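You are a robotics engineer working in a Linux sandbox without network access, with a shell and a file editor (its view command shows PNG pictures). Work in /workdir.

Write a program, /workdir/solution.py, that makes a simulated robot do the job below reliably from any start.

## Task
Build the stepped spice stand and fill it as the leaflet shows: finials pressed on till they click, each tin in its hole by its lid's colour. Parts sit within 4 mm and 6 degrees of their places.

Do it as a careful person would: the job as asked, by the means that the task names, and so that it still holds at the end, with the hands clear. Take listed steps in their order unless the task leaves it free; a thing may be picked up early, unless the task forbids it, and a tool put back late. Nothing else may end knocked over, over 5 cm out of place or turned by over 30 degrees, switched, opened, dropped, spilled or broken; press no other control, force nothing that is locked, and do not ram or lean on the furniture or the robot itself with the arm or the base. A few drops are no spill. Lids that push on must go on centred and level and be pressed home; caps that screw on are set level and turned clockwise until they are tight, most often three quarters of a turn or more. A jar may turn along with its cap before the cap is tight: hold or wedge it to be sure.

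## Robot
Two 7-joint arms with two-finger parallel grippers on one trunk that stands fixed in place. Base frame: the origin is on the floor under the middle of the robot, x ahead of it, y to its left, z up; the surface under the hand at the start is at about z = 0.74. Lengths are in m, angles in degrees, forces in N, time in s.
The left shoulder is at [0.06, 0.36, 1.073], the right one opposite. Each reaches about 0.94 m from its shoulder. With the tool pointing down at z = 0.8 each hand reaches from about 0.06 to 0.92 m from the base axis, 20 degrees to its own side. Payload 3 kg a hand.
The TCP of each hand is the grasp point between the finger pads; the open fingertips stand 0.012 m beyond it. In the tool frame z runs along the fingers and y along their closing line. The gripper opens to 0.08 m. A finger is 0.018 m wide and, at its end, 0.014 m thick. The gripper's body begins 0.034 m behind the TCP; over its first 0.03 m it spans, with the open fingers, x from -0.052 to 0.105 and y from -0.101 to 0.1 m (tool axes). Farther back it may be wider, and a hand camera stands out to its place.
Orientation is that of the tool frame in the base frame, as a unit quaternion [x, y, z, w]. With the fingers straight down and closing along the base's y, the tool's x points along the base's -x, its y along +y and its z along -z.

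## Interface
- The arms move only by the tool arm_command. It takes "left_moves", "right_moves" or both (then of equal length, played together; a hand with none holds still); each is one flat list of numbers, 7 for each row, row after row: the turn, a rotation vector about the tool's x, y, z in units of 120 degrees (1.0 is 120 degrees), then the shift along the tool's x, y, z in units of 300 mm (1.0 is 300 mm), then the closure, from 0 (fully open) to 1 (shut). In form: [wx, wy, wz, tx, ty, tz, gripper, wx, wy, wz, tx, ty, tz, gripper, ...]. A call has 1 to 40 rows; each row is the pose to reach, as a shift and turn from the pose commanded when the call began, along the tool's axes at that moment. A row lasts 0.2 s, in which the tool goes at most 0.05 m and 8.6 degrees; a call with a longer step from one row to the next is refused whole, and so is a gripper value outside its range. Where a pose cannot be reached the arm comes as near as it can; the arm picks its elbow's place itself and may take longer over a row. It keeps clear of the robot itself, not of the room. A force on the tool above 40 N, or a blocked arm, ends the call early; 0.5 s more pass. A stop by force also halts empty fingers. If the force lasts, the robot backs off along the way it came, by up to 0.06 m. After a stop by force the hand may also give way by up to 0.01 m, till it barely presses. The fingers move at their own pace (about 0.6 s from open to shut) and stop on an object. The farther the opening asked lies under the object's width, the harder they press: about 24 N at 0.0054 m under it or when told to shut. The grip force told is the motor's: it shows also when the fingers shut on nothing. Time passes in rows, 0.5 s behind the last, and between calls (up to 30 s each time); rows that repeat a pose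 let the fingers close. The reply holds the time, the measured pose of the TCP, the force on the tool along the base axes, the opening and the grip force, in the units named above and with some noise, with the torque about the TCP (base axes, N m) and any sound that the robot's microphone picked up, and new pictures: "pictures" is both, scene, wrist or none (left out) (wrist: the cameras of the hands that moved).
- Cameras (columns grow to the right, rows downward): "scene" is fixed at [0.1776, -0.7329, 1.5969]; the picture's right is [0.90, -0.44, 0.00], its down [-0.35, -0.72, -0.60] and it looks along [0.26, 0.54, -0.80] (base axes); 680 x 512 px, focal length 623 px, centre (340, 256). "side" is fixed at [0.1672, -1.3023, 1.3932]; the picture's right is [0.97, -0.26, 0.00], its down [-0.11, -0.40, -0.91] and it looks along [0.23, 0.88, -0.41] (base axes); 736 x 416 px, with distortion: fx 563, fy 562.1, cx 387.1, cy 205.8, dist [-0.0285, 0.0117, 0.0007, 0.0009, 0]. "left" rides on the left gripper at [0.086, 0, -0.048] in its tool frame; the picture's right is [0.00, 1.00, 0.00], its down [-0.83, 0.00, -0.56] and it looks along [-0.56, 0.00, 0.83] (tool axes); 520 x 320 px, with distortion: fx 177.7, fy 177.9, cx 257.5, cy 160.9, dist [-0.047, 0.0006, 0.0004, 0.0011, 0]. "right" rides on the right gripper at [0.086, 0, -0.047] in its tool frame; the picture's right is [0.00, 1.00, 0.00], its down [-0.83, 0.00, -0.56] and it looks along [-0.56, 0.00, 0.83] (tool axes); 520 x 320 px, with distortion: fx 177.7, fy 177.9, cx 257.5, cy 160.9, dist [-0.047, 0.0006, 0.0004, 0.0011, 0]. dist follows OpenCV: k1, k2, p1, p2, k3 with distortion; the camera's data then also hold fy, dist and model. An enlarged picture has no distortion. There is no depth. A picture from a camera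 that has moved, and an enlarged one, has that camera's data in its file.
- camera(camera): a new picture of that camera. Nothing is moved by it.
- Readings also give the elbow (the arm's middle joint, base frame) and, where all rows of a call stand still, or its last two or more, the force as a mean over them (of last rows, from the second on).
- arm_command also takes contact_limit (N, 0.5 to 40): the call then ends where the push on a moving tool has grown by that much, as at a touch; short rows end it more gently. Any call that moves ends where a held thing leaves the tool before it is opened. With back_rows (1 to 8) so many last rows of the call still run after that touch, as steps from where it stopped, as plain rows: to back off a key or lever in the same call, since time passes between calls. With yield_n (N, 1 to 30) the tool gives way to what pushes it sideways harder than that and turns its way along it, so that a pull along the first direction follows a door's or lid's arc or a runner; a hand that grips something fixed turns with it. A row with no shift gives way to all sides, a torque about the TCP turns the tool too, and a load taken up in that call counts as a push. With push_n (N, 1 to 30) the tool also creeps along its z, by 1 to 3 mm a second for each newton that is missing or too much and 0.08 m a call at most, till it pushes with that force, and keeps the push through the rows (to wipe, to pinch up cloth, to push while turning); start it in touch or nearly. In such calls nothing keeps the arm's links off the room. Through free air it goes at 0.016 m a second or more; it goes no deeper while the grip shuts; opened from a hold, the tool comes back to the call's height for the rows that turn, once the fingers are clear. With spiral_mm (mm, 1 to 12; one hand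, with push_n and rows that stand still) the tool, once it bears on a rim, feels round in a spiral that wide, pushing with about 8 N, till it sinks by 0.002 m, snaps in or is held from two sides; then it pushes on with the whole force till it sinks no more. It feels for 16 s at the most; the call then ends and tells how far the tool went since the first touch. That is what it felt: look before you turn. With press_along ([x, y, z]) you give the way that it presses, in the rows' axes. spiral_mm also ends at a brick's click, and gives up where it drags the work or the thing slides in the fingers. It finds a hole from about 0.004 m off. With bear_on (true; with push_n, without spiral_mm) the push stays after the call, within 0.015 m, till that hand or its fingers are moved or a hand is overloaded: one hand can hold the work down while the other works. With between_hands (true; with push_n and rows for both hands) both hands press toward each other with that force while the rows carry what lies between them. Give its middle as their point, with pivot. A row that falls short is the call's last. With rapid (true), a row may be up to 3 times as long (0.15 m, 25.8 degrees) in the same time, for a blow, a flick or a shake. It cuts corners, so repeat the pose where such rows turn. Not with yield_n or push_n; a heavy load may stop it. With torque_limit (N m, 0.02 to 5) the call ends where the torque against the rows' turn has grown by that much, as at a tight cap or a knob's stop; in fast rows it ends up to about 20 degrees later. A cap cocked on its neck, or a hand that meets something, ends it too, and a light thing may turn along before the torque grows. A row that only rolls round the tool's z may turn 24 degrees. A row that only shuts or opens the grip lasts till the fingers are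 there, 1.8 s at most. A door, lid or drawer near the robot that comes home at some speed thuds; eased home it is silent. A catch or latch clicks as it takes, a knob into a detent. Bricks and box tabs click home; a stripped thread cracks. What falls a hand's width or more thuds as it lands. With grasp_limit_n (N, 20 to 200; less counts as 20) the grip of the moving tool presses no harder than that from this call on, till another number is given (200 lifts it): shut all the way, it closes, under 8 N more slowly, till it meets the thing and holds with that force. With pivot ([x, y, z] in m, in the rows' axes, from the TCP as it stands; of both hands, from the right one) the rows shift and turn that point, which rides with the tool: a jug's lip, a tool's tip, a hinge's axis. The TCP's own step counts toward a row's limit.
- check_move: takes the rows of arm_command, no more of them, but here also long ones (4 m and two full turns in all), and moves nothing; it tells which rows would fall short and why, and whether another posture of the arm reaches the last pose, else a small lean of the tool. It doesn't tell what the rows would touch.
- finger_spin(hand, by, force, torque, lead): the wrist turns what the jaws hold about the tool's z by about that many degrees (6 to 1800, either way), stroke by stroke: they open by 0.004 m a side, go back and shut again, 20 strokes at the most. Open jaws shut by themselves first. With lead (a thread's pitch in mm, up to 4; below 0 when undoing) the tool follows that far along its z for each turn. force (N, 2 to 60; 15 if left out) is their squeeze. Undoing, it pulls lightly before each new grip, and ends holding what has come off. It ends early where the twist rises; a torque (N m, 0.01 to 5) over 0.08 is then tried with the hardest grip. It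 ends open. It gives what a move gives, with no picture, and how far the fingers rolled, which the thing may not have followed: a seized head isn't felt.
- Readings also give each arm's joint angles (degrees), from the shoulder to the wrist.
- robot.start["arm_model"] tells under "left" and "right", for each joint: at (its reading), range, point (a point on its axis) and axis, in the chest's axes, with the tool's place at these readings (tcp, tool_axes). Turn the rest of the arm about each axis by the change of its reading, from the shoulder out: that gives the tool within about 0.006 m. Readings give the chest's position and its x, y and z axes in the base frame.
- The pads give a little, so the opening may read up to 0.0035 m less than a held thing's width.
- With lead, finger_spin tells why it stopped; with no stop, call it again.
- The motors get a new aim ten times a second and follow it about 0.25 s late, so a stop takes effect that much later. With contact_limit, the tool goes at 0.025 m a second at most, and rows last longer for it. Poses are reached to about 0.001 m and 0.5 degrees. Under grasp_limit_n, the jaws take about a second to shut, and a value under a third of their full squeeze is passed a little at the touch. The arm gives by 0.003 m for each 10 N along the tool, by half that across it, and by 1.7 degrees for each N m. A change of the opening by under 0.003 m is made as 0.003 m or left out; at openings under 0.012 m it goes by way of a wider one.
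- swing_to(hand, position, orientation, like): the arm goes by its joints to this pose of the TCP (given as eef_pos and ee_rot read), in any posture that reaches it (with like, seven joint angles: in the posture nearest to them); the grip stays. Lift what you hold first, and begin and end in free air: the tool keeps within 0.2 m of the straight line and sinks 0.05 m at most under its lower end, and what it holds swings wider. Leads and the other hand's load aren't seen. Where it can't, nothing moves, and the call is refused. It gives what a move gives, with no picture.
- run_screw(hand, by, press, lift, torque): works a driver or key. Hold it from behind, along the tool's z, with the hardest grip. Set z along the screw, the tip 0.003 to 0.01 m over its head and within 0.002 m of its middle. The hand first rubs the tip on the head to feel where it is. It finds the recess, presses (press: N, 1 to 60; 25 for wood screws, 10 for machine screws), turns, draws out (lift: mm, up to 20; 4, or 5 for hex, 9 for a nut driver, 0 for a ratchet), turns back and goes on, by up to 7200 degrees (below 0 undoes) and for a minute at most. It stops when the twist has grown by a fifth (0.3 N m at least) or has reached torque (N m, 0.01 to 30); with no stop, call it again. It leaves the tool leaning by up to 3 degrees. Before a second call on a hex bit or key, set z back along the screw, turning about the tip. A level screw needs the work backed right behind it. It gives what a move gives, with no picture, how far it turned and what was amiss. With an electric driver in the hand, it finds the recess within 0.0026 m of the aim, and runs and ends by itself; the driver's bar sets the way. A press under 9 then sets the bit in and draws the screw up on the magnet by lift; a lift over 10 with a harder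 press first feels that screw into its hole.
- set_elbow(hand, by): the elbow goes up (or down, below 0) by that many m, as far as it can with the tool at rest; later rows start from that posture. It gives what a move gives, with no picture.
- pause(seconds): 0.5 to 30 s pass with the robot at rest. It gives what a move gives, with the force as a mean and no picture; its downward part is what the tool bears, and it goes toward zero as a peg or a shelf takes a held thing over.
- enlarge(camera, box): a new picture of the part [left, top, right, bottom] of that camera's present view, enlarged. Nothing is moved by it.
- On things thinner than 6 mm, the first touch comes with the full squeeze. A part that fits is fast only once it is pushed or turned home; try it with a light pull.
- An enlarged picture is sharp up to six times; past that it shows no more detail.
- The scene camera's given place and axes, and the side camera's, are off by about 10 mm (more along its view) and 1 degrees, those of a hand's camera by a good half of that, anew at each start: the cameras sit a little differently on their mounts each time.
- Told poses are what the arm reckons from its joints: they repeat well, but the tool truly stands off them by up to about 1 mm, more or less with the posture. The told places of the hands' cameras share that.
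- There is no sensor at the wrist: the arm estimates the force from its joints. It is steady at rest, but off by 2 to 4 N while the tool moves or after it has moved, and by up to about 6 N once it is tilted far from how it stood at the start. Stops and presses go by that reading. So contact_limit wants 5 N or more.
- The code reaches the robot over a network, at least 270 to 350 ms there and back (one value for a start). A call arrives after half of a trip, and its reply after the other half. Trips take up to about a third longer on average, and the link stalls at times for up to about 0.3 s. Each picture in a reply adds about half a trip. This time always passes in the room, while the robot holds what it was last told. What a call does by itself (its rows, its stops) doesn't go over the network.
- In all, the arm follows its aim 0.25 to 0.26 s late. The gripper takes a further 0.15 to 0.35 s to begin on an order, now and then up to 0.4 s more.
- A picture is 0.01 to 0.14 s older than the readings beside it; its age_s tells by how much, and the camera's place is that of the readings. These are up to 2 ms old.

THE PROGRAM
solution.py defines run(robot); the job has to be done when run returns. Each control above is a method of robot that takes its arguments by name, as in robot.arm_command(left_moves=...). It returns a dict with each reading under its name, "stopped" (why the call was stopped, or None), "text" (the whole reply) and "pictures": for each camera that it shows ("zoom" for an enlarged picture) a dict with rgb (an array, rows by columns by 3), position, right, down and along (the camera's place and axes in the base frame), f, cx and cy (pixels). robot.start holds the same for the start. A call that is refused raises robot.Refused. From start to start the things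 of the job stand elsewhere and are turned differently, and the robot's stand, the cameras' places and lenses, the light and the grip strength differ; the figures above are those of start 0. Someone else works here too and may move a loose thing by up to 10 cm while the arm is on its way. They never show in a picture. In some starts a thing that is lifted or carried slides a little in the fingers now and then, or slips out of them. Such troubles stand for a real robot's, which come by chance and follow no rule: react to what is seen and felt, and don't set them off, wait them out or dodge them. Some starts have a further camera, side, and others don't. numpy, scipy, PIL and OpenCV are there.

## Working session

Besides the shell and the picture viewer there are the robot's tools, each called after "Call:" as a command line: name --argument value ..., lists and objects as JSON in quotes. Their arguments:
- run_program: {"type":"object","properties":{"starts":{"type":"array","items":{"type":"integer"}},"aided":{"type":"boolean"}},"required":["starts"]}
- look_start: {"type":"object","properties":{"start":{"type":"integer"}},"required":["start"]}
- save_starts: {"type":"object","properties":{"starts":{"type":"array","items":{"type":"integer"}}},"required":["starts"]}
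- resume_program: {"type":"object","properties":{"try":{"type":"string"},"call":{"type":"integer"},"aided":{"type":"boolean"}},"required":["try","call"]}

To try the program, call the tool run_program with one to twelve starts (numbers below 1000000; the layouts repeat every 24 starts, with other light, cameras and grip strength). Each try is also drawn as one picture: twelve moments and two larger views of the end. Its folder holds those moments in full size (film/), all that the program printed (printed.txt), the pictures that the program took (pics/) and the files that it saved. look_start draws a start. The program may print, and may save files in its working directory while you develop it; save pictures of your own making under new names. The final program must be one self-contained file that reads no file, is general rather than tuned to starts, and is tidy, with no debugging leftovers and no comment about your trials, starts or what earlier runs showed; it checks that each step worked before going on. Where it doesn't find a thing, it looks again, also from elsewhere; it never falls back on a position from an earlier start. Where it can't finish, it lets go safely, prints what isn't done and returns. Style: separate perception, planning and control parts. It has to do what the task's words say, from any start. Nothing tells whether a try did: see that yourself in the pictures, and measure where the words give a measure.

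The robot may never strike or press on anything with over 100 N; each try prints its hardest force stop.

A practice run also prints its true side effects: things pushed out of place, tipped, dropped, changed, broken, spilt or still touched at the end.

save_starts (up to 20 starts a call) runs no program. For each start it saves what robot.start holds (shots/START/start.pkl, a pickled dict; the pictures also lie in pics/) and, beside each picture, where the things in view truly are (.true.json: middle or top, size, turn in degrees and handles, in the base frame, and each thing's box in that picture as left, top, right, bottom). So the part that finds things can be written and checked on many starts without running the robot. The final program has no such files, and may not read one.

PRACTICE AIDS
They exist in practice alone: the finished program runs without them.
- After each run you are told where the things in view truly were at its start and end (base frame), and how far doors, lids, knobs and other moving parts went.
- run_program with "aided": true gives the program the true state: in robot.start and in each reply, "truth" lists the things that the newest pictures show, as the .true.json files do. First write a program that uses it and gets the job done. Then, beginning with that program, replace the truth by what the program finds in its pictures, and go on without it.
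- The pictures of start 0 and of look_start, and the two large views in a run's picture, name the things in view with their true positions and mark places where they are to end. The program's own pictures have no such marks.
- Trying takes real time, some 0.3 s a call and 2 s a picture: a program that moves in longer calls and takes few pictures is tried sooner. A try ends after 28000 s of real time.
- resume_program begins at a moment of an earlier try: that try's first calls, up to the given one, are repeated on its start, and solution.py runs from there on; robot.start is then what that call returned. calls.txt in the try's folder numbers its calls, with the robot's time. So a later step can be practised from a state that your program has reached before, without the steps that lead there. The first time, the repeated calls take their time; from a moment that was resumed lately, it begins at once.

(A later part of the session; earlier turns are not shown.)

```bash
cd /workdir/dev/src; cat 40_planning.py 50_control.py
```

```text
# ======================================================================================
# Planning: the stand's places, grips, clearance and routes
# ======================================================================================

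@dataclass(eq=False)
class Seat:
    """A part's place in the stand.

    entry: how far above that place the part meets its guide; fall: how far above it the part may be let go;
    guides: the seats whose parts guide it, each with the point where; thing: the part, once it sits there.
    """
    name: str
    shape: Shape
    point: tuple
    entry: float
    fall: float = 0.0
    guides: tuple = ()
    colour: str = ""
    thing: Thing = None

    @property
    def pose(self):
        return frame(np.array(self.point) * MM)

    def goal(self, plinth):
        """Where the part has to go, by the poses in which its guides truly stand."""
        if not self.guides:
            return plinth.pose @ self.pose
        planned = np.array([point for _, point in self.guides]) * MM
        found = np.array([transform(inverse(plinth.pose) @ seat.facing(plinth) @ inverse(seat.pose), point)
                          for (seat, _), point in zip(self.guides, planned)])
        skew = wrap(bearing(found[-1] - found[0]) - bearing(planned[-1] - planned[0]))
        return plinth.pose @ self.pose @ shift(*(found - planned).mean(axis=0)[:2]) @ turn(z=skew)

    def holds(self, thing, plinth):
        goal = self.goal(plinth)
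        distance, angle = pose_gap(nearest_alike(thing.pose, self.shape, goal), goal)
        return distance < 3 * MM and angle < 4

    def facing(self, plinth):
        """The seated part's pose, of all that look alike the one that faces as the plinth does."""
        return nearest_alike(self.thing.pose, self.shape, plinth.pose)


def nearest_alike(pose, shape, model):
    """`pose`, turned about its own z as near to `model` as the shape's symmetry allows."""
    twist = heading_of(inverse(pose) @ model)
    return pose @ turn(z=twist - wrap(twist, shape.period) if shape.period else twist)


def stand_seats(colours):
    """All places in the leaflet's order; `colours` are the lids' of the back row and then of the front row."""
    ends = {"left": SLOT_Y, "right": -SLOT_Y}
    rows = {"front": (-ROW_X, SLOT_FLOOR + LOW_STEP, PLINTH_TOP), "back": (ROW_X, SLOT_FLOOR + HIGH_STEP, PLINTH_TOP + RISER_HEIGHT)}
    sides = {end: Seat(f"{end} side", SIDE, (0, y, SLOT_FLOOR), (PLINTH_TOP - SLOT_FLOOR) * MM) for end, y in ends.items()}
    riser = Seat("riser", RISER, (ROW_X, 0, PLINTH_TOP), RISER_PIN * MM)
    pins = {(row, end): (sides[end], (x, y, z + SIDE_PIN)) for row, (x, z, _) in rows.items() for end, y in ends.items()}
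    rails = {row: Seat(f"{row} rail", RAIL, (x, 0, z), SIDE_PIN * MM, 6 * MM, tuple(pins[row, end] for end in ends))
             for row, (x, z, _) in rows.items()}
    finials = [Seat(f"{row} {end} finial", FINIAL, (x, y, z + RAIL_HEIGHT), (SIDE_PIN - RAIL_HEIGHT) * MM, 0, (pins[row, end],))
               for row, (x, z, _) in rows.items() for end, y in ends.items()]
    tins = []
    for (row, y), colour in zip(product(("back", "front"), HOLE_YS), colours):
        x, z, floor = rows[row]
        tins.append(Seat(f"{colour} tin", TIN, (x, y, floor), (z + RAIL_HEIGHT - floor) * MM, 12 * MM,
                         ((rails[row], (x, y, z + RAIL_HEIGHT)),), colour))
    return [*sides.values(), riser, *rails.values(), *finials, *tins]


@dataclass(eq=False)
class Grip:
    """The tool's pose in a thing's frame, the width between the pads, and how wide they open to come and go."""
    pose: np.ndarray
    width: float
    wide: float
    cost: float

    @property
    def leans(self):
        return lean_of(self.pose @ FINGERS_DOWN) > 1

    @classmethod
    def at(cls, point, heading, width, gap, cost=0.0, tilt=0.0, roll=0.0):
        pose = frame(np.array(point) * MM) @ turn(x=roll) @ tool_pose((0, 0, 0), heading, tilt)
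        return cls(pose, width * MM, (width + 2 * gap) * MM, cost)


# A rail is taken through two of its holes. Grips at 45 degrees stand up a thing that lies, those at 90 only shift it.
GRIPS = {
    SIDE: [Grip.at((12, 0, 66), 0, 16, 6), Grip.at((12, 0, 66), 180, 16, 6, 1)]
    + [Grip.at((31, 0, 66), 90 * way, 62, 6, 3) for way in (1, -1)]
    + [Grip.at((31, -10 * way, 58), 90 * way, 62, 6, 2, -45) for way in (1, -1)]
    + [Grip.at((31, -6 * way, 54), 90 * way * flip, 62, 6, 2, -90 * flip) for way, flip in product((1, -1), repeat=2)]
    + [Grip.at((x, -6 * way, 21), heading, 42, 6, 3, 0, 90 * way) for x, way, heading in product((-13, -49), (1, -1), (0, 180))],
    RISER: [Grip.at((0, 0, 23), 90, 56, 7)],
    RAIL: [Grip.at((0, y, 14.2), 0, 66, 6, abs(y) / 25) for y in (0, -51, 51)],
    FINIAL: [Grip.at((0, 0, FINIAL_BALL + 3), 0, 18.9, 6), Grip.at((-6.5, 0, FINIAL_BALL + 3), 0, 18.9, 6, 2, -45)]
    + [Grip.at((0, 0, FINIAL_BALL + 4), 0, 18.9, 6, 3, tilt) for tilt in (-25, 30)]
    + [Grip.at((-4 * flip, 0, FINIAL_BALL), 0, 18.9, 5, 2, -90 * flip) for flip in (1, -1)],
    TIN: [Grip.at((0, 0, z), 0, 36.6, 6, cost) for z, cost in ((59, 0), (68, 0.3), (77, 0.8))]
    + [Grip.at((x, 0, 65), 0, 36.6, 6, 2 - x / 9, -45) for x in (0, -9)]
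    + [Grip.at((-6.5 * flip, 0, z), 0, 36.6, 5, 2 + abs(z - 40) / 30, -90 * flip) for z in (40, 12, 68) for flip in (1, -1)],
}
RELEASE_GAP = 3 * MM


class Arm:
    """What one arm can reach, and how its wrist winds on the way."""

    def __init__(self, name, chest):
        side = 1 if name == "left" else -1
        self.name, self.side, self.shoulder = name, side, np.array(chest) + (0.06, 0.36 * side, 0)

    def stretch(self, pose):
        """How far the wrist stands from the shoulder."""
        wrist = place_of(pose) - 0.207 * pose[:3, 2] - self.shoulder
        along = wrist @ pose[:3, 2]
        return np.hypot(np.sqrt(wrist @ wrist - along ** 2) - 0.088, along)

    def winding(self, pose):
        """How far the last joint stands from the middle of its range."""
        return wrap(heading_of(pose @ FINGERS_DOWN) - bearing(place_of(pose) - self.shoulder) + 45 * self.side)

    def effort(self, pose):
        """How awkward a pose is; infinite if it is out of reach. A leaning wrist takes over some of the winding."""
        lean = angle_between(pose[:3, 2], -UP)
        if lean > 52:
            return np.inf
        winding, far, near = abs(self.winding(pose)), self.stretch(pose), self.stretch(shift(z=45 * MM) @ pose)
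        if far > 0.70 or near < 0.18 or winding > 140 + 0.6 * lean:
            return np.inf
        return (winding / 130) ** 2 + max(0.0, far - 0.66, 0.217 - near) / 0.02 + 8 * abs(pose[2, 1])

    def way(self, start, end, stride, twist):
        """Poses from start to end in steps no longer than these, never through the stop of the last joint."""
        def numbers(pose):
            heading = self.winding(pose) + bearing(place_of(pose) - self.shoulder) - 45 * self.side
            return np.r_[place_of(pose), turn_vector(swing(UP, -pose[:3, 2]))[:2], heading]

        a, b = numbers(start), numbers(end)
        lean = np.radians(max(norm(a[3:5]), norm(b[3:5])))
        angle = norm((b - a)[3:]) * np.sqrt(1 + np.sin(lean / 2))  # leaning and turning add up
        count = 1 + int(max(norm((b - a)[:3]) / stride, angle / twist))
        return [frame(n[:3]) @ turn(n[3], n[4]) @ turn(z=n[5]) @ FINGERS_DOWN for n in np.linspace(a, b, count + 1)[1:]]


class Clearance:
    """How far a hand, and what it carries, stays from the things and the ground."""

    SAG = 12 * MM  # room under a load, in case it slides in the fingers

    def __init__(self, scene, *apart):
        self.scene = scene
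        self.clouds = [(cloud, cloud.min(axis=0), cloud.max(axis=0)) for cloud in (thing.surface for thing in scene.others(*apart))]

    def from_things(self, body, within=13 * MM):
        corners = transform(body.pose, body.shape.box_corners)
        low, high = corners.min(axis=0) - within, corners.max(axis=0) + within
        clouds = [cloud[cloud[:, 2] > low[2]] for cloud, start, end in self.clouds if (start < high).all() and (end > low).all()]
        local = transform(inverse(body.pose), np.vstack([np.empty((0, 3))] + clouds))
        near = local[((local > body.shape.low - within) & (local < body.shape.high + within)).all(axis=1)]
        return body.shape.distance(near).min(initial=within)

    def from_ground(self, body):
        corners = transform(body.pose, body.shape.box_corners)
        on_mat = self.scene.inside_mat(corners) > -5 * MM if self.scene.mat else True
        return (corners[:, 2] - np.where(on_mat, MAT_Z, TABLE_Z)).min()

    def cost(self, arm, tool, opening):
        """What speaks against the hand standing there; infinite if it can't."""
        hand, effort = gripper(tool, opening), arm.effort(tool)
        if effort == np.inf or self.from_ground(hand) < -MM:
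            return np.inf
        gap = self.from_things(hand)
        return effort + 3 * max(0.0, 1 - gap / (8 * MM)) ** 2 if gap > 1.2 * MM else np.inf

    def route(self, arm, start, end, opening, load=None):
        """Corners of a way from start to end: up, across at the lowest height that is free, and down."""
        def blocked(tool):
            bodies = [gripper(tool, opening)]
            if load:
                bodies += [Thing(load.thing.shape, shift(z=-sag) @ tool @ load.pose) for sag in (0, self.SAG)]
            return any(min(self.from_things(body), self.from_ground(body)) < 12 * MM for body in bodies)

        way = [start] + arm.way(start, end, 15 * MM, 8)
        if not any(blocked(pose) for pose in way):
            return [end]
        height = min(start[2, 3], end[2, 3])
        for pose in way:
            while height < 1.12 and blocked(shift(z=height - pose[2, 3]) @ pose):
                height += 6 * MM
        return [shift(z=max(0.0, height - pose[2, 3])) @ pose for pose in (start, end)] + [end]


def backed_off(tool, thing, distance):
    """The tool drawn back from a thing: square to its upper face or, if it is round, to the closing line."""
    axes = np.vstack([thing.pose[:3, :3].T, -thing.pose[:3, :3].T])
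    way = axes[np.argmax(axes[:, 2])] if thing.shape.period else unit(UP - tool[2, 1] * tool[:3, 1])
    return shift(*distance * way) @ tool


@cache
def alike_turns(shape):
    return [turn(z=angle) for angle in range(0, 360, shape.period or 15)]


def best_stance(clearance, arm, pose, shape, hold, opening, fall=0.0):
    """The cheapest tool pose, with its cost, that holds a thing as `hold` at `pose` or at most `fall` above it."""
    tools = [pose @ spin @ hold for spin in alike_turns(shape)]
    efforts, best = [arm.effort(tool) for tool in tools], (np.inf, tools[0])
    for k, rise in product(np.argsort(efforts), np.arange(0, fall + 0.1 * MM, 2 * MM)):
        if efforts[k] + rise / (5 * MM) < best[0] - 0.05:
            tool = shift(z=rise) @ tools[k]
            best = min(best, (clearance.cost(arm, tool, opening) + rise / (5 * MM), tool), key=lambda option: option[0])
    return best


@dataclass
class Transfer:
    """How an arm takes a thing, and where its tool stands to set it down."""
    cost: float
    arm: Arm
    thing: Thing
    grip: Grip
    take: np.ndarray
    leave: np.ndarray


def cheapest(plans):
    return min((plan for plan in plans if plan and plan.cost < np.inf), key=lambda plan: plan.cost, default=None)


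class Planner:
    """Plans for one loose thing; `qualms` tells what speaks against an arm and a grip."""

    def __init__(self, scene, arms, thing, qualms):
        self.scene, self.arms, self.thing, self.qualms = scene, arms, thing, qualms
        self.clearance, self.grips = Clearance(scene, thing), GRIPS[thing.shape]
        self.leaning = [grip for grip in self.grips if grip.leans]
        # Only a finial is seated by a leaning hand: it is too low to be stood up on the mat first.
        self.seating = [grip for grip in self.grips if thing.shape is FINIAL or not grip.leans]

    def take(self, arm, grip, pose):
        return best_stance(self.clearance, arm, pose, self.thing.shape, grip.pose, grip.wide)

    def leave(self, arm, grip, pose, fall=0.0):
        return best_stance(self.clearance, arm, pose, self.thing.shape, grip.pose, grip.width + 2 * RELEASE_GAP, fall)

    def transfer(self, goals, grips, fall=0.0):
        """The best way to bring the thing to one of the goals in one of the grips, or None."""
        best = None
        for arm, grip in product(self.arms, grips):
            base = grip.cost + self.qualms(arm, grip)
            if best is None or base < best.cost:
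                cost, take = self.take(arm, grip, self.thing.pose)
                for goal in goals:
                    so_far = base + cost + arm.stretch(take) + 3 * norm(place_of(goal) - place_of(self.thing.pose))
                    if so_far < (best.cost if best else np.inf):
                        more, leave = self.leave(arm, grip, goal, fall)
                        best = cheapest([best, Transfer(so_far + more, arm, self.thing, grip, take, leave)])
        return best

    def to_seat(self, seat):
        return self.transfer([seat.goal(self.scene.stand[0])], self.seating, seat.fall)

    def detour(self, seat):
        """The best way to a free spot from which the thing can go on: standing if may be, else lying the right way."""
        def able(grips, goals, fall=0.0):
            return [(arm, grip) for arm, grip in product(self.arms, grips)
                    if any(self.leave(arm, grip, goal, fall)[0] < np.inf for goal in goals)]

        def handy(rest, ways):
            spots = (spot for spot in self.free_spots(rest) if any(self.take(*way, spot)[0] < 5 for way in ways))
            return list(islice(spots, 25))

        onward = able(self.seating, [seat.goal(self.scene.stand[0])], seat.fall)
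        standing = handy(0, onward)
        if (plan := self.transfer(standing, self.grips)) or not self.leaning:
            return plan
        onward += able(self.leaning, standing)
        return self.transfer([spot for rest in range(1, len(RESTS[seat.shape])) for spot in handy(rest, onward)], self.leaning)

    def free_spots(self, rest):
        """Poses in which the thing could rest on the mat or the plinth: many near where it is, fewer farther off."""
        scene, shape, plinth, spots = self.scene, self.thing.shape, self.scene.stand[0], []
        points = np.vstack([other.surface[::2] for other in scene.others(self.thing)])
        floors = [(scene.mat.pose, scene.mat.shape.high[:2]), (plinth.pose @ shift(z=PLINTH_TOP * MM), (0.075, 0.125))]
        for floor, half in floors:
            local = transform(inverse(floor), points)
            taken = KDTree(local[local[:, 2] > 4 * MM, :2])
            grid = np.array(list(product(*(spaced(-h, h, 20 * MM) for h in half))))
            for heading in range(0, 360, 45 if rest or shape.period else 360):
                pose = turn(z=heading) @ stencil(shape, rest)[0]
                feet = grid[:, None] + transform(pose, shape.surface[::1 + len(shape.surface) // 80])[:, :2]
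                free = (abs(feet) < half).all(axis=(1, 2)) & (taken.query(feet)[0].min(axis=1) > 14 * MM)
                spots += [floor @ shift(x, y) @ pose for x, y in grid[free]]
        spots.sort(key=lambda spot: norm(place_of(spot) - self.thing.middle))
        return [spots[k] for k in np.unique(np.linspace(0, 1, 90, endpoint=False) ** 2 * len(spots) // 1).astype(int)] if spots else []

    def roll(self):
        """The best way to roll a round thing that lies a little towards the free side, under the shut fingertips."""
        thing, clearance, plans = self.thing, self.clearance, []
        if thing.shape.period or lean_of(thing.pose) < 45:
            return None
        across, top = unit(np.cross(thing.pose[:3, 2], UP)), thing.middle + thing.shape.high[0] * UP
        stroke = max((shift(*side * 32 * MM * across) for side in (1, -1)),
                     key=lambda move: clearance.from_things(Thing(thing.shape, move @ thing.pose), 0.12))
        for arm, heading, tilt in product(self.arms, range(0, 360, 30), (0, -12, 12, -25, 25)):
            touch = tool_pose(top, heading, tilt) @ shift(z=-FINGERTIPS)
            cost = sum(clearance.cost(arm, tool, 0.0) for tool in (touch, stroke @ touch))
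            plans.append(Transfer(cost + abs(tilt) / 10 + abs(touch[:3, 0] @ across), arm, thing, None, touch, stroke @ touch))
        return cheapest(plans)


# ======================================================================================
# Control: one hand and its camera
# ======================================================================================

class Trouble(Exception):
    """A step did not work; `place` is where to look for what went wrong."""

    def __init__(self, text, place=None):
        super().__init__(text)
        self.place = place


@dataclass
class Load:
    """A held thing, its pose in the tool frame, its width between the pads, and the pose it was taken from."""
    thing: Thing
    pose: np.ndarray
    width: float
    origin: np.ndarray


class Aim:
    """The pose last commanded, from which all moves count.

    No reading tells it and every landing scatters round it, so a Kalman filter estimates it from the landings.
    """
    SCATTER = np.diag(1 / stiffness((0.4, 0.4, 0.5, 0.25, 0.25, 0.25)))

    def __init__(self, pose):
        self.pose, self.doubt = pose, 9 * self.SCATTER

    def move_to(self, pose):
        carry = np.eye(6)
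        carry[:3, 3:] = np.cross(place_of(pose) - place_of(self.pose), np.eye(3))
        self.pose, self.doubt = pose, carry @ self.doubt @ carry.T + 0.03 * self.SCATTER

    def learn(self, landing):
        miss = np.r_[place_of(landing) - place_of(self.pose), np.radians(turn_vector(landing @ inverse(self.pose)))]
        gain = self.doubt @ np.linalg.inv(self.doubt + self.SCATTER)
        step = small_motion(gain @ miss)
        self.pose = frame(place_of(self.pose) + place_of(step), step[:3, :3] @ self.pose[:3, :3])
        self.doubt = self.doubt - gain @ self.doubt


class Hand:
    """One arm with its gripper and camera."""

    FULL_OPENING, ROWS = 0.08, 20

    def __init__(self, robot, name):
        self.robot, self.name, self.arm = robot, name, Arm(name, robot.start["chest position"])
        self.load, self.closure, self.clicked = None, 0.0, False
        self.read(robot.start)
        self.aim, self.lens = Aim(self.pose), robot.start["pictures"][name]
        self.eye = Eye(inverse(self.pose) @ camera_pose(self.lens))

    def read(self, reply):
        self.pose = frame(reply[f"{self.name}_eef_pos"], Rotation.from_quat(reply[f"{self.name}_ee_rot"]).as_matrix())
        self.opening = reply[f"{self.name}_gripper_width"]
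        if self.load:
            self.load.thing.pose = self.pose @ self.load.pose

    def follow(self, poses, **options):
        """Pass through the poses, a row each. Returns the last reply; it tells if the way was cut short."""
        for first in range(0, len(poses), self.ROWS):
            part = poses[first:first + self.ROWS]
            steps = [inverse(self.aim.pose) @ pose for pose in part]
            rows = [float(n) for step in steps for n in (*turn_vector(step) / 120, *place_of(step) / 0.3, self.closure)]
            try:
                reply = self.robot.arm_command(**{f"{self.name}_moves": rows}, **options)
            except self.robot.Refused as refusal:
                raise Trouble(f"a move was refused: {refusal}", place_of(self.pose)) from refusal
            self.read(reply)
            self.clicked |= any(sound in str(reply.get("heard", "")) for sound in ("snap", "click"))
            self.aim.move_to(part[-1])
            distance, angle = pose_gap(self.pose, part[-1])
            if reply["stopped"] or "push_n" in options or distance > 8 * MM or angle > 4:
                self.aim = Aim(self.pose)
                break
        if self.load and self.opening < self.load.width - 6 * MM:
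            raise Trouble(f"the {self.load.thing.name} slipped out of the fingers", self.load.thing.middle)
        return reply

    def travel(self, corners, stride=45 * MM):
        """Move through free air, along straight lines between the corners."""
        poses = [self.aim.pose]
        for corner in corners:
            poses += self.arm.way(poses[-1], corner, min(stride, 35 * MM) if self.load else stride, 8)
        reply = self.follow(poses[1:] + poses[-1:])
        distance, angle = pose_gap(self.pose, corners[-1])
        if reply["stopped"] or distance > 8 * MM or angle > 4:
            raise Trouble(f"the {self.name} hand didn't get through: {reply['stopped'] or 'out of reach'}", place_of(self.pose))
        self.aim.learn(self.pose)

    def creep(self, corners, stride, limit):
        """Move slowly along straight lines between the corners, and stop at a push of `limit`."""
        poses = [self.aim.pose]
        for corner in corners:
            poses += self.arm.way(poses[-1], corner, stride, 2)
        return self.follow(poses[1:], contact_limit=limit)

    def feel_in(self):
        """Push lightly and, if the held part doesn't sink, feel round for the hole that it has just missed."""
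        height = self.pose[2, 3]
        way = {"press_along": (-self.aim.pose[2, :3]).tolist()} if lean_of(self.pose @ FINGERS_DOWN) > 10 else {}
        self.follow([self.aim.pose] * 4, push_n=8, **way)
        if self.pose[2, 3] > height - 3 * MM:
            self.follow([self.aim.pose] * 3, push_n=9, spiral_mm=3, **way)

    def set_opening(self, width):
        self.closure = float(np.clip(1 - width / self.FULL_OPENING, 0, 1))
        self.follow([self.aim.pose] * 2)

    def look(self, points):
        """An enlarged picture of the part of the camera's view in which the points lie."""
        local = transform(inverse(self.pose @ self.eye.mount @ self.eye.correction), points)
        slopes = local[:, :2] / np.maximum(local[:, 2:], 0.01)
        r = np.minimum(norm(slopes), 2.2)[:, None]
        k1, k2 = self.lens["dist"][:2]
        pixels = unit(slopes) * r * (1 + k1 * r ** 2 + k2 * r ** 4) * self.lens["f"] + (self.lens["cx"], self.lens["cy"])
        size = np.array(self.lens["rgb"].shape[1::-1])
        low = np.clip(pixels.min(axis=0), 0, size - 20)
        high = np.clip(pixels.max(axis=0), low + 20, size)
        picture = self.robot.enlarge(camera=self.name, box=[int(n) for n in (*low, *high)])["pictures"]["zoom"]
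        view = View(picture, self.eye, self.opening)
        if self.load:
            self.load.thing.pose = view.tool @ self.load.pose
        return view

    def stance_to_see(self, camera, heading, tilt):
        """The tool pose that puts the camera at a point, or as near to it as the arm reaches."""
        pose = tool_pose((0, 0, 0), heading, tilt)
        pose = frame(camera - place_of(pose @ self.eye.mount)) @ pose
        while self.arm.stretch(pose) > 0.68:
            pose = shift(*0.01 * unit(self.arm.shoulder - place_of(pose))[:2]) @ pose
        return pose
```

```bash
cd /workdir/dev/src; cat 60_job.py; cat ../trace.py
```

```text
# ======================================================================================
# The job
# ======================================================================================

def patch(middle, half_x, half_y, height=0.0):
    """Points that span a piece of the table."""
    return np.asarray(middle) + np.array(list(product((-half_x, 0, half_x), (-half_y, 0, half_y), (0, height))))


def close_ups(things, margin):
    """Sets of points for pictures of things of one shape: one set or, if they are long, one for each end."""
    shape = things[0].shape
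    low, high = shape.low - margin, shape.high + margin
    spans = [(low[1], -0.04), (0.04, high[1])] if high[1] > 0.1 else [(low[1], high[1])]
    boxes = [list(product((low[0], high[0]), span, (low[2], high[2]))) for span in spans]
    return [np.vstack([transform(thing.pose, box) for thing in things]) for box in boxes]


class Job:
    ATTEMPTS = 8

    def __init__(self, robot):
        self.scene, self.seats = Scene(), []
        self.hands = {name: Hand(robot, name) for name in ("right", "left")}
        self.arms = [hand.arm for hand in self.hands.values()]
        self.out, self.failed = set(self.hands), []

    @property
    def plinth(self):
        return self.scene.stand[0]

    # ---------------------------------------------------------------- moving

    def hand_for(self, point):
        """The hand on a point's side; near the middle, the one that is at work."""
        return max(self.hands.values(), key=lambda hand: bool(hand.load) + hand.arm.side * point[1] + 0.2 * (hand.name in self.out))

    def go(self, hand, pose):
        """Take a hand to a pose, clear of all known things and with the other hand out of the way."""
        for other in self.hands.values():
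            if other is not hand:
                self.park(other)
        self.out.add(hand.name)
        self.move(hand, pose)

    def move(self, hand, pose):
        apart = [hand.load.thing] if hand.load else []
        opening = max(hand.opening, hand.FULL_OPENING * (1 - hand.closure))
        hand.travel(Clearance(self.scene, *apart).route(hand.arm, hand.pose, pose, opening, hand.load))

    def park(self, hand):
        if hand.name in self.out:
            self.move(hand, tool_pose((0.36, 0.56 * hand.arm.side, 1.08), 0))
            self.out.remove(hand.name)

    def look_from(self, hand, camera, heading, tilt, *patches):
        self.go(hand, hand.stance_to_see(np.asarray(camera), heading, tilt))
        return [hand.look(points) for points in patches]

    # ---------------------------------------------------------------- looking round

    def find_plinth(self):
        hand = self.hands["right"]
        for x, y in ((0.42, -0.12), (0.5, 0.1), (0.5, -0.3), (0.32, 0.0)):
            middle = np.array([x + 0.1, y, MAT_Z])
            views = self.look_from(hand, (x, y, 1.22), 0, 18, patch(middle, 0.28, 0.42))
            self.scene.find(PLINTH, TopView(views, middle[:2], (0.28, 0.35)), blur=6 * MM)
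            if self.scene.things:
                self.scene.stand = self.scene.things[:1]
                return views
        raise Trouble("no plinth in sight")

    def circle_plinth(self, hand):
        """Views of the plinth from all round and from far to the hand's side, to calibrate its camera by."""
        middle, side, views = place_of(self.plinth.pose), hand.arm.side, []
        for heading, tilt, slant in ((20, 10, 15), (-50, 28, 0), (-110, 0, 28), (-170, 22, 8)):
            camera = middle + 0.29 * (UP - np.tan(np.radians(slant)) * turn(z=side * heading)[:3, 0])
            views += self.look_from(hand, camera, side * heading, tilt, patch(middle + (0.02, 0, 0), 0.1, 0.17, 0.02))
        for y in (0.15, 0.37):
            patches = [patch(middle + (x, side * (0.1 + y / 2), 0), 0.14, 0.22, 0.08) for x in (-0.02, 0.2)]
            views += self.look_from(hand, middle + (0.02, side * y, 0.38), 0, 18, *patches)
        return views

    def calibrate(self, hand, views, spread):
        """Find the camera's true mount, and which way round the plinth stands."""
        fit([Group([self.plinth], spread)], views, [], 12 * MM, hand.eye)
        _, plinth = self.scene.weigh(self.plinth, views, MM)
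        self.plinth.pose = plinth.pose
        if credit(self.plinth, views, []) < LIKELY:
            raise Trouble(f"the {hand.name} camera doesn't show the plinth clearly")

    def survey(self):
        """Find all things, calibrate both cameras and read the leaflet."""
        scene, right, left = self.scene, self.hands["right"], self.hands["left"]
        views = self.find_plinth()
        views += self.circle_plinth(right)
        self.calibrate(right, views, (15, 15, 0.3, 0.05, 0.05, 3))
        self.read_order(right)
        views += self.circle_plinth(left)
        self.calibrate(left, [view for view in views if view.eye is left.eye], (0.5, 0.5, 0.1, 0.05, 0.05, 0.3))
        middle, half = self.plinth.middle[:2] + (0.08, -0.04), (0.3, 0.56)
        scene.mat = find_mat(views, middle, half)
        high = [view for view in views if place_of(view.pose)[2] > 1.1]
        self.find_missing(high, TopView(high, middle, half, scene.loose(LEAFLET)))
        for hand in self.hands.values():
            groups = [Group([thing], scene.looseness(thing)) for thing in scene.things]
            fit(groups, [view for view in views if view.eye is hand.eye], [], 1.5 * MM, hand.eye)

    def read_order(self, hand):
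        """Find the leaflet behind the plinth and take the places of the tins from it."""
        middle, views = place_of(self.plinth.pose), []
        for y in (-0.16, -0.03, -0.3, 0.12):
            views += self.look_from(hand, middle + (0.12, y, 0.36), 0, 8, patch(middle + (0.35, y, 0), 0.07, 0.24, 0.08))
            if len(views) > 1:
                self.scene.find(LEAFLET, TopView(views, middle[:2] + (0.35, -0.1), (0.12, 0.42)))
                for colours in filter(None, (read_leaflet(leaflet, views) for leaflet in self.scene.loose(LEAFLET))):
                    self.seats = stand_seats(colours)
                    return
        raise Trouble("the leaflet can't be read")

    def find_missing(self, views, top):
        for shape in self.scene.KIT:
            self.scene.find(shape, top)
        self.scene.name_tins(views)

    def inspect(self, spot):
        """Look at the things round a point from three sides, and bring the scene up to date there."""
        hand, middle, views = self.hand_for(spot), np.array([*spot[:2], MAT_Z]), []
        for x, y in ((-0.1, -0.09), (0.02, 0.0), (-0.1, 0.09)):
            views += self.look_from(hand, middle + (x, y, 0.38), 0, 18, patch(middle, 0.17, 0.2, 0.06))
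        top = TopView(views, middle[:2], (0.19, 0.22), [hand.load.thing] if hand.load else [])
        self.scene.review(top)
        self.find_missing(views, top)

    def search(self, near):
        """Look round a point, and then all over the table for as long as a part is missing."""
        self.inspect(near)
        zones = [place_of(self.plinth.pose) + (x, y, 0) for x in (-0.03, 0.22) for y in (-0.5, -0.24, 0.02, 0.28, 0.5)]
        for zone in sorted(zones, key=lambda zone: norm(zone[:2] - near[:2])):
            if any(map(self.scene.missing, self.scene.PARTS)):
                self.inspect(zone)

    # ---------------------------------------------------------------- handling

    def take(self, plan):
        """Look at a thing from close by, and grip it."""
        hand, thing, grip = self.hands[plan.arm.name], plan.thing, plan.grip
        back = max(0.0, thing.corners[:, 2].max() - plan.take[2, 3]) + 30 * MM
        hand.closure = 1 - grip.wide / hand.FULL_OPENING
        self.go(hand, backed_off(plan.take, thing, back))
        held_as, place = inverse(thing.pose) @ plan.take, thing.middle
        views = [hand.look(points) for points in close_ups([thing], 22 * MM)]
        if self.scene.settle(thing, views, 3 * MM) < LIKELY:
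            self.scene.things.remove(thing)
            raise Trouble(f"the {thing.name} isn't where it was", place)
        if thing.shape is TIN and not self.scene.confirm_colour(thing, views):
            raise Trouble(f"the tin has a {thing.colour} lid", place)
        tool = thing.pose @ held_as
        if hand.creep([backed_off(tool, thing, back - 8 * MM), tool], 5 * MM, 10)["stopped"]:
            if pose_gap(hand.pose, tool)[0] > 4 * MM:
                raise Trouble(f"the fingers met something on their way to the {thing.name}", place)
            tool = hand.pose
        hand.set_opening(0.0)
        if not -5 * MM < hand.opening - grip.width < 3 * MM:
            hand.set_opening(grip.wide)
            raise Trouble(f"the fingers missed the {thing.name}", place)
        hand.load = Load(thing, inverse(tool) @ thing.pose, grip.width, thing.pose)
        return hand

    def sight(self, hand, seat, blur):
        """Measure in the same pictures how the hand holds its part and where the stand is."""
        thing, scene = hand.load.thing, self.scene
        guides = [guide.thing for guide, _ in seat.guides]
        goal = Thing(thing.shape, nearest_alike(seat.goal(self.plinth), thing.shape, thing.pose))
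        views = [hand.look(points) for points in close_ups([thing, goal], 20 * MM)]
        if scene.fit_held(thing, views[-1].tool, views, blur) < 0.45:
            raise Trouble(f"the {thing.name} isn't in the fingers as it was", thing.middle)
        hand.load.pose = inverse(views[-1].tool) @ thing.pose
        fit([Group(scene.stand, (2, 2, 0.3, 0.05, 0.05, 0.5))], views, scene.things, blur)
        if guides:
            fit([Group([guide], (0.5, 0.5, 0.1, 0.2, 0.2, 0.2)) for guide in guides], views, scene.things, 0.7 * MM)
        support, count = edge_support(scene.stand, views, scene.things)
        if support < 0.4 and count > 30:
            raise Trouble("the stand isn't where it was", self.plinth.middle)

    def insert(self, hand, seat, leave):
        """Line the held part up over its place and lower it home, feeling for the hole if it misses."""
        def tool_at(height):
            goal = nearest_alike(seat.goal(self.plinth), seat.shape, leave @ hand.load.pose)
            return shift(z=height) @ goal @ inverse(hand.load.pose)

        def height():
            return hand.load.thing.pose[2, 3] - seat.goal(self.plinth)[2, 3]

        rest = (leave @ hand.load.pose)[2, 3] - seat.goal(self.plinth)[2, 3]
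        rest = rest if rest > 1.5 * MM and seat.fall else 0.0
        overview = 90 * MM if seat.shape is RISER else seat.entry + 25 * MM
        self.go(hand, tool_at(overview))
        for _ in range(3):
            self.sight(hand, seat, 3 * MM)
            hand.travel([tool_at(seat.entry + 5 * MM)], 15 * MM)
            self.sight(hand, seat, MM)
            end = tool_at(rest or -5 * MM)
            hand.creep([tool_at(seat.entry + 2 * MM), end], 2.5 * MM, 7)
            if height() > rest + 4 * MM:
                hand.feel_in()
                if rest + 4 * MM < height() < seat.entry - 3 * MM:
                    hand.creep([shift(z=end[2, 3] - hand.pose[2, 3]) @ hand.pose], 2.5 * MM, 10)
            if height() < rest + 4 * MM:
                return
            hand.travel([shift(z=overview - height()) @ hand.pose], 15 * MM)
        raise Trouble(f"the {seat.name} doesn't go into its place", hand.load.thing.middle)

    def press(self, hand, finial):
        """Press a finial that stands on its pin with the shut fingertips, till it clicks."""
        hand.closure = 1.0
        tips = shift(z=FINIAL_HEIGHT * MM + FINGERTIPS) @ FINGERS_DOWN
        _, touch = best_stance(Clearance(self.scene, finial), hand.arm, frame(place_of(finial.pose)), FINIAL, tips, 0.0)
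        for force in (20, 30):
            self.go(hand, shift(z=12 * MM) @ touch)
            hand.set_opening(0.0)
            hand.creep([shift(z=-22 * MM) @ touch], 1.5 * MM, force)
            if hand.clicked:
                break
        hand.closure = 0.7
        hand.travel([shift(z=20 * MM) @ touch], 15 * MM)

    def set_down(self, hand, leave):
        """Lower the held thing till it stands, and let go of it."""
        self.go(hand, shift(z=20 * MM) @ leave)
        hand.creep([shift(z=-10 * MM) @ leave], 2.5 * MM, 7)
        self.let_go(hand)

    def let_go(self, hand):
        """Open the fingers a little and lift them clear."""
        thing, width = hand.load.thing, hand.load.width
        hand.load = None
        hand.set_opening(width + 2 * RELEASE_GAP)
        rise = max(0.0, thing.corners[:, 2].max() - hand.pose[2, 3]) + 35 * MM
        hand.travel([backed_off(hand.aim.pose, thing, rise)], 15 * MM)

    def roll(self, plan):
        """Roll a thing away from what it lies against, and look where it has come to rest."""
        hand = self.hands[plan.arm.name]
        hand.closure = 1.0
        self.go(hand, shift(z=20 * MM) @ plan.take)
        hand.set_opening(0.0)
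        hand.creep([shift(z=-6 * MM) @ plan.take], 1.5 * MM, 5)
        stroke = plan.leave @ inverse(plan.take)
        hand.follow(hand.arm.way(hand.aim.pose, stroke @ hand.aim.pose, 4 * MM, 2), push_n=5)
        hand.travel([shift(z=40 * MM) @ plan.leave], 10 * MM)
        self.search(plan.thing.middle)

    def seated(self, hand, seat, thing):
        """Check from above that a part sits in its place."""
        scene = self.scene
        thing.pose = nearest_alike(seat.goal(self.plinth), seat.shape, thing.pose)
        views = [hand.look(points) for points in close_ups([thing], 22 * MM)]
        groups = [Group(scene.stand, (1, 1, 0.3, 0.05, 0.05, 0.3)), Group([thing], (1, 1, 0.7, 0.5, 0.5, 0.5))]
        fit(groups, views, scene.things, 1.5 * MM)
        return edge_support([thing], views, scene.things)[0] > 0.48 and seat.holds(thing, self.plinth)

    # ---------------------------------------------------------------- the steps

    def qualms(self, arm, grip):
        """What speaks against an arm and a grip: that the arm is parked, or that they have failed before."""
        return 1.0 * (arm.name not in self.out) + sum(0.3 + 0.4 * (used is grip) for by, used in self.failed if by is arm)

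    def planner(self, thing):
        return Planner(self.scene, self.arms, thing, self.qualms)

    def plan_for(self, seat):
        """The best transfer of a loose part straight to its seat, or None."""
        return cheapest(self.planner(thing).to_seat(seat) for thing in self.candidates(seat))

    def candidates(self, seat):
        return [thing for thing in self.scene.loose(seat.shape) if thing.colour == seat.colour]

    def rearrange(self, seat):
        """Make a part for a seat easier to take: move it to a free spot or, failing that, roll it clear."""
        planners = [self.planner(thing) for thing in self.candidates(seat)]
        if plan := cheapest(planner.detour(seat) for planner in planners):
            self.failed.append((plan.arm, plan.grip))
            self.set_down(self.take(plan), plan.leave)
        elif plan := cheapest(planner.roll() for planner in planners):
            self.roll(plan)
        else:
            raise Trouble(f"no way to take the {seat.name}", planners[0].thing.middle)

    def carry_to(self, seat):
        """Bring a loose part to its seat, by way of a free spot if need be. Returns the hand and the part."""
        plan = self.plan_for(seat)
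        for _ in range(3):
            if plan is None and self.candidates(seat):
                self.rearrange(seat)
                plan = self.plan_for(seat)
        if plan is None:
            raise Trouble(f"no way to bring the {seat.name} to its place", self.plinth.middle)
        self.failed.append((plan.arm, plan.grip))
        hand = self.take(plan)
        hand.clicked = False
        self.insert(hand, seat, plan.leave)
        self.let_go(hand)
        if not self.seated(hand, seat, plan.thing):
            raise Trouble(f"the {seat.name} doesn't sit in its place", plan.thing.middle)
        return hand, plan.thing

    def bring(self, seat):
        there = [thing for thing in self.candidates(seat) if seat.holds(thing, self.plinth)]
        hand, thing = (self.hand_for(there[0].middle), there[0]) if there else self.carry_to(seat)
        if seat.shape is FINIAL and (there or not hand.clicked):
            self.press(hand, thing)
            if not self.seated(hand, seat, thing):
                raise Trouble(f"the {seat.name} came off its pin", thing.middle)
            if not hand.clicked:
                print(f"{seat.name}: pressed hard, but no click was heard")
        seat.thing = thing
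        self.scene.stand.append(thing)

    def put_away(self, hand):
        """Set the held thing on a free spot or, if there is none, where it was taken from."""
        load, planner = hand.load, self.planner(hand.load.thing)
        hold, opening = inverse(load.pose), load.width + 2 * RELEASE_GAP
        stances = (best_stance(planner.clearance, hand.arm, spot, load.thing.shape, hold, opening)
                   for spot in planner.free_spots(0))
        self.set_down(hand, next((tool for cost, tool in stances if cost < np.inf), load.origin @ hold))

    def empty_hands(self):
        """Put away what a hand still holds, and forget where a thing is that has slipped out."""
        for hand in self.hands.values():
            if hand.load and hand.opening < hand.load.width - 6 * MM:
                self.scene.things.remove(hand.load.thing)
                hand.load = None
            if hand.load:
                self.put_away(hand)

    def fill(self, seat):
        """Bring a part to its seat; after any trouble, empty the hands, look round and begin again."""
        self.failed, place = [], None
        for _ in range(self.ATTEMPTS):
            try:
                self.empty_hands()
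                if place is not None:
                    self.search(place)
                if not self.candidates(seat):
                    self.search(self.plinth.middle)
                if self.candidates(seat):
                    self.bring(seat)
                return
            except Trouble as trouble:
                print(f"{seat.name}: {trouble}")
                place = trouble.place

    def build(self):
        """Take the steps in the leaflet's order. Only a part that carries others ends the job if it fails."""
        self.survey()
        if any(map(self.scene.missing, self.scene.PARTS)):
            self.search(self.plinth.middle + (0.05, 0.3, 0))
        for seat in self.seats:
            self.fill(seat)
            if seat.thing is None and seat.shape not in (FINIAL, TIN):
                return

    def withdraw(self):
        """Let go of everything and take both hands away from the stand."""
        for _ in range(self.ATTEMPTS):
            try:
                self.empty_hands()
                for hand in self.hands.values():
                    self.park(hand)
                return
            except Trouble as trouble:
                print(f"while withdrawing: {trouble}")

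    def run(self):
        try:
            self.build()
        except Trouble as trouble:
            print(f"giving up: {trouble}")
        self.withdraw()
        undone = [seat.name for seat in self.seats if seat.thing is None] if self.seats else ["the whole stand"]
        print("not done: " + ", ".join(undone) if undone else "the stand is built and filled")


def run(robot):
    Job(robot).run()


# ---- development trace (not part of the final file) ----
import pickle, time, traceback, os
np.set_printoptions(precision=2,suppress=True,linewidth=200)
_log=open('trace.txt','w');_T=[0.0];_N=[0,0];_J=[None]
def say(*a): print(f'{_T[0]:6.1f} c{_N[0]}',*a,file=_log,flush=True)
def tw(T): return np.r_[place_of(T)*1e3,turn_vector(T)]
class Spy:
    def __init__(s,r): s.r=r;s.start=r.start;s.Refused=r.Refused
    def __getattr__(s,n):
        def f(**k):
            d=getattr(s.r,n)(**k);_N[0]+=1;_T[0]=d.get('t',_T[0])
            if n!='enlarge':
                a=k.get('hand') or('left' if 'left_moves' in k else 'right');m=k.get(a+'_moves',[0]*7)
                extra=[l for l in d['text'].splitlines() if not l.startswith(("t:","left_","right_","chest")) and "joints allow" not in l]
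                say('  ',n[:3],a[0],len(m)//7,(np.array(m[-4:-1])*300).round(1),{x:y for x,y in k.items() if 'moves' not in x} or '','->',np.array(d.get(a+'_eef_pos',[0]))*1e3,'F',d.get(a+'_wrist_force'),'w',d.get(a+'_gripper_width'),d.get(a+'_grip_force'),*[l.replace('the force on the tool changed by as much as was asked','LIM').split('; the commanded')[0] for l in extra])
            return d
        return f
SH={s.name:s for s in(PLINTH,SIDE,RISER,RAIL,FINIAL,TIN,LEAFLET)}
_V=[]
def snap(tag,views=None):
    """save the newest view with the present beliefs"""
    j=_J[0];os.makedirs('dbg',exist_ok=True)
    for v in views or _V[-1:]:
        _N[1]+=1
        pickle.dump(dict(jpg=cv2.imencode('.png',v.rgb)[1],f=v.focal,c=v.centre,tool=v.tool,mount=v.eye.mount,cor=v.eye.correction,opening=v.opening,things=[(t.shape.name,t.pose,t.colour,t in j.scene.stand) for t in j.scene.things],eyes={n:(h.eye.mount,h.eye.correction) for n,h in j.hands.items()},out=j.out,mat=j.scene.mat and (j.scene.mat.shape.boxes,j.scene.mat.pose)),open(f'dbg/{_N[1]:03d}_{tag}.pkl','wb'))
def hook(cls,name,after=None,before=None):
    f=getattr(cls,name)
    def g(s,*a,**k):
        b=before(s,*a) if before else None
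        try: r=f(s,*a,**k)
        except Trouble as e:
            if not hasattr(e,'told'): e.told=1;say('TROUBLE',name,e);snap('trouble')
            raise
        if after: after(s,r,b,*a)
        return r
    setattr(cls,name,g)
def _look(s,v,b,*a): v.opening=s.opening;_V.append(v);del _V[:-30]
hook(Hand,'look',_look)
def _survey(s,r,b):
    say('SURVEY',{sh.name:s.scene.missing(sh) for sh in s.scene.KIT if s.scene.missing(sh)},*[tw(h.eye.correction) for h in s.hands.values()],'cpu',round(time.process_time()));snap('survey',_V)
hook(Job,'survey',_survey)
def _off(s,seat,t):
    g=seat.goal(s.plinth);return tw(inverse(g)@nearest_alike(t.pose,t.shape,g))
def _last(t): return _V[-2:] if t.shape.high[1]>.1 else _V[-1:]
def _sight(s,r,b,hand,seat,*a):
    t=hand.load.thing;g=seat.goal(s.plinth)
    say('sight',seat.name,'slid',tw(hand.load.pose@inverse(b[0])),'stand',tw(inverse(b[1])@s.plinth.pose)[[0,1,2,5]],'goal',tw(inverse(b[2])@g)[[0,1,2,5]],'off',_off(s,seat,t),'cr',round(credit(t,_last(t),s.scene.things),2),round(edge_support(s.scene.stand,_last(t),s.scene.things)[0],2),f'#{_N[1]+1}');snap('sight',_last(t))
hook(Job,'sight',_sight,lambda s,h,seat,*a:(h.load.pose,s.plinth.pose,seat.goal(s.plinth)))
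def _take(s,r,b,plan,*a):
    t=plan.thing;say('TOOK',t.name,'moved',tw(inverse(b)@t.pose),'cr',round(credit(t,_last(t),s.scene.things),2),tin_tint(t,_V[-1:],s.scene.things) if t.shape is TIN else '',f'#{_N[1]+1}');snap('take',_last(t))
hook(Job,'take',_take,lambda s,p,*a:(say('TAKE',p.thing.name,p.arm.name,round(p.cost,1),place_of(p.grip.pose)*1e3,'at',p.thing.middle*1e3,'lean',round(lean_of(p.thing.pose)),*[round(heading_of(x@FINGERS_DOWN)) for x in(p.take,p.leave)]),p.thing.pose)[1])
def _seated(s,r,b,hand,seat,t):
    say('SEATED',seat.name,r,_off(s,seat,t),round(credit(t,_last(t),s.scene.things),2),f'#{_N[1]+1}','cpu',round(time.process_time()));snap('seated',_last(t))
hook(Job,'seated',_seated)
_S=[None]
hook(Job,'insert',lambda s,r,b,hand,seat,*a:say('INSERTED',seat.name,_off(s,seat,hand.load.thing)),lambda s,h,seat,*a:_S.__setitem__(0,seat))
hook(Hand,'feel_in',lambda h,r,b,*a:say('FELT',_S[0].name,b,'->',_off(_J[0],_S[0],h.load.thing)),lambda h,*a:_off(_J[0],_S[0],h.load.thing))
def _insp(s,r,b,spot):
    say('INSPECT',np.array(spot[:2]),'gone',[t.name for t in b if t not in s.scene.things],'new',[(t.name,(t.middle*1e3).round().tolist(),round(lean_of(t.pose))) for t in s.scene.things if t not in b],'missing',{sh.name:s.scene.missing(sh) for sh in s.scene.KIT if s.scene.missing(sh)},f'#{_N[1]+1}');snap('inspect',_V[-3:])
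hook(Job,'inspect',_insp,lambda s,*a:list(s.scene.things))
hook(Job,'press',lambda s,r,b,h,*a:say('PRESSED',h.clicked));hook(Job,'bring');hook(Job,'roll',lambda s,r,b,p:say('ROLLED',p.thing.name,p.arm.name,tw(p.take),tw(p.leave)[:3]));hook(Job,'set_down',lambda s,*a:say('SETDOWN'))
def run(robot):
    j=_J[0]=Job(Spy(robot))
    try: j.run()
    except Exception as e: say(traceback.format_exc());print('EXC',repr(e))
    say('END',sum(s.thing is not None for s in j.seats));print('seated',sum(s.thing is not None for s in j.seats),'t',_T[0],'cpu',round(time.process_time()))
```

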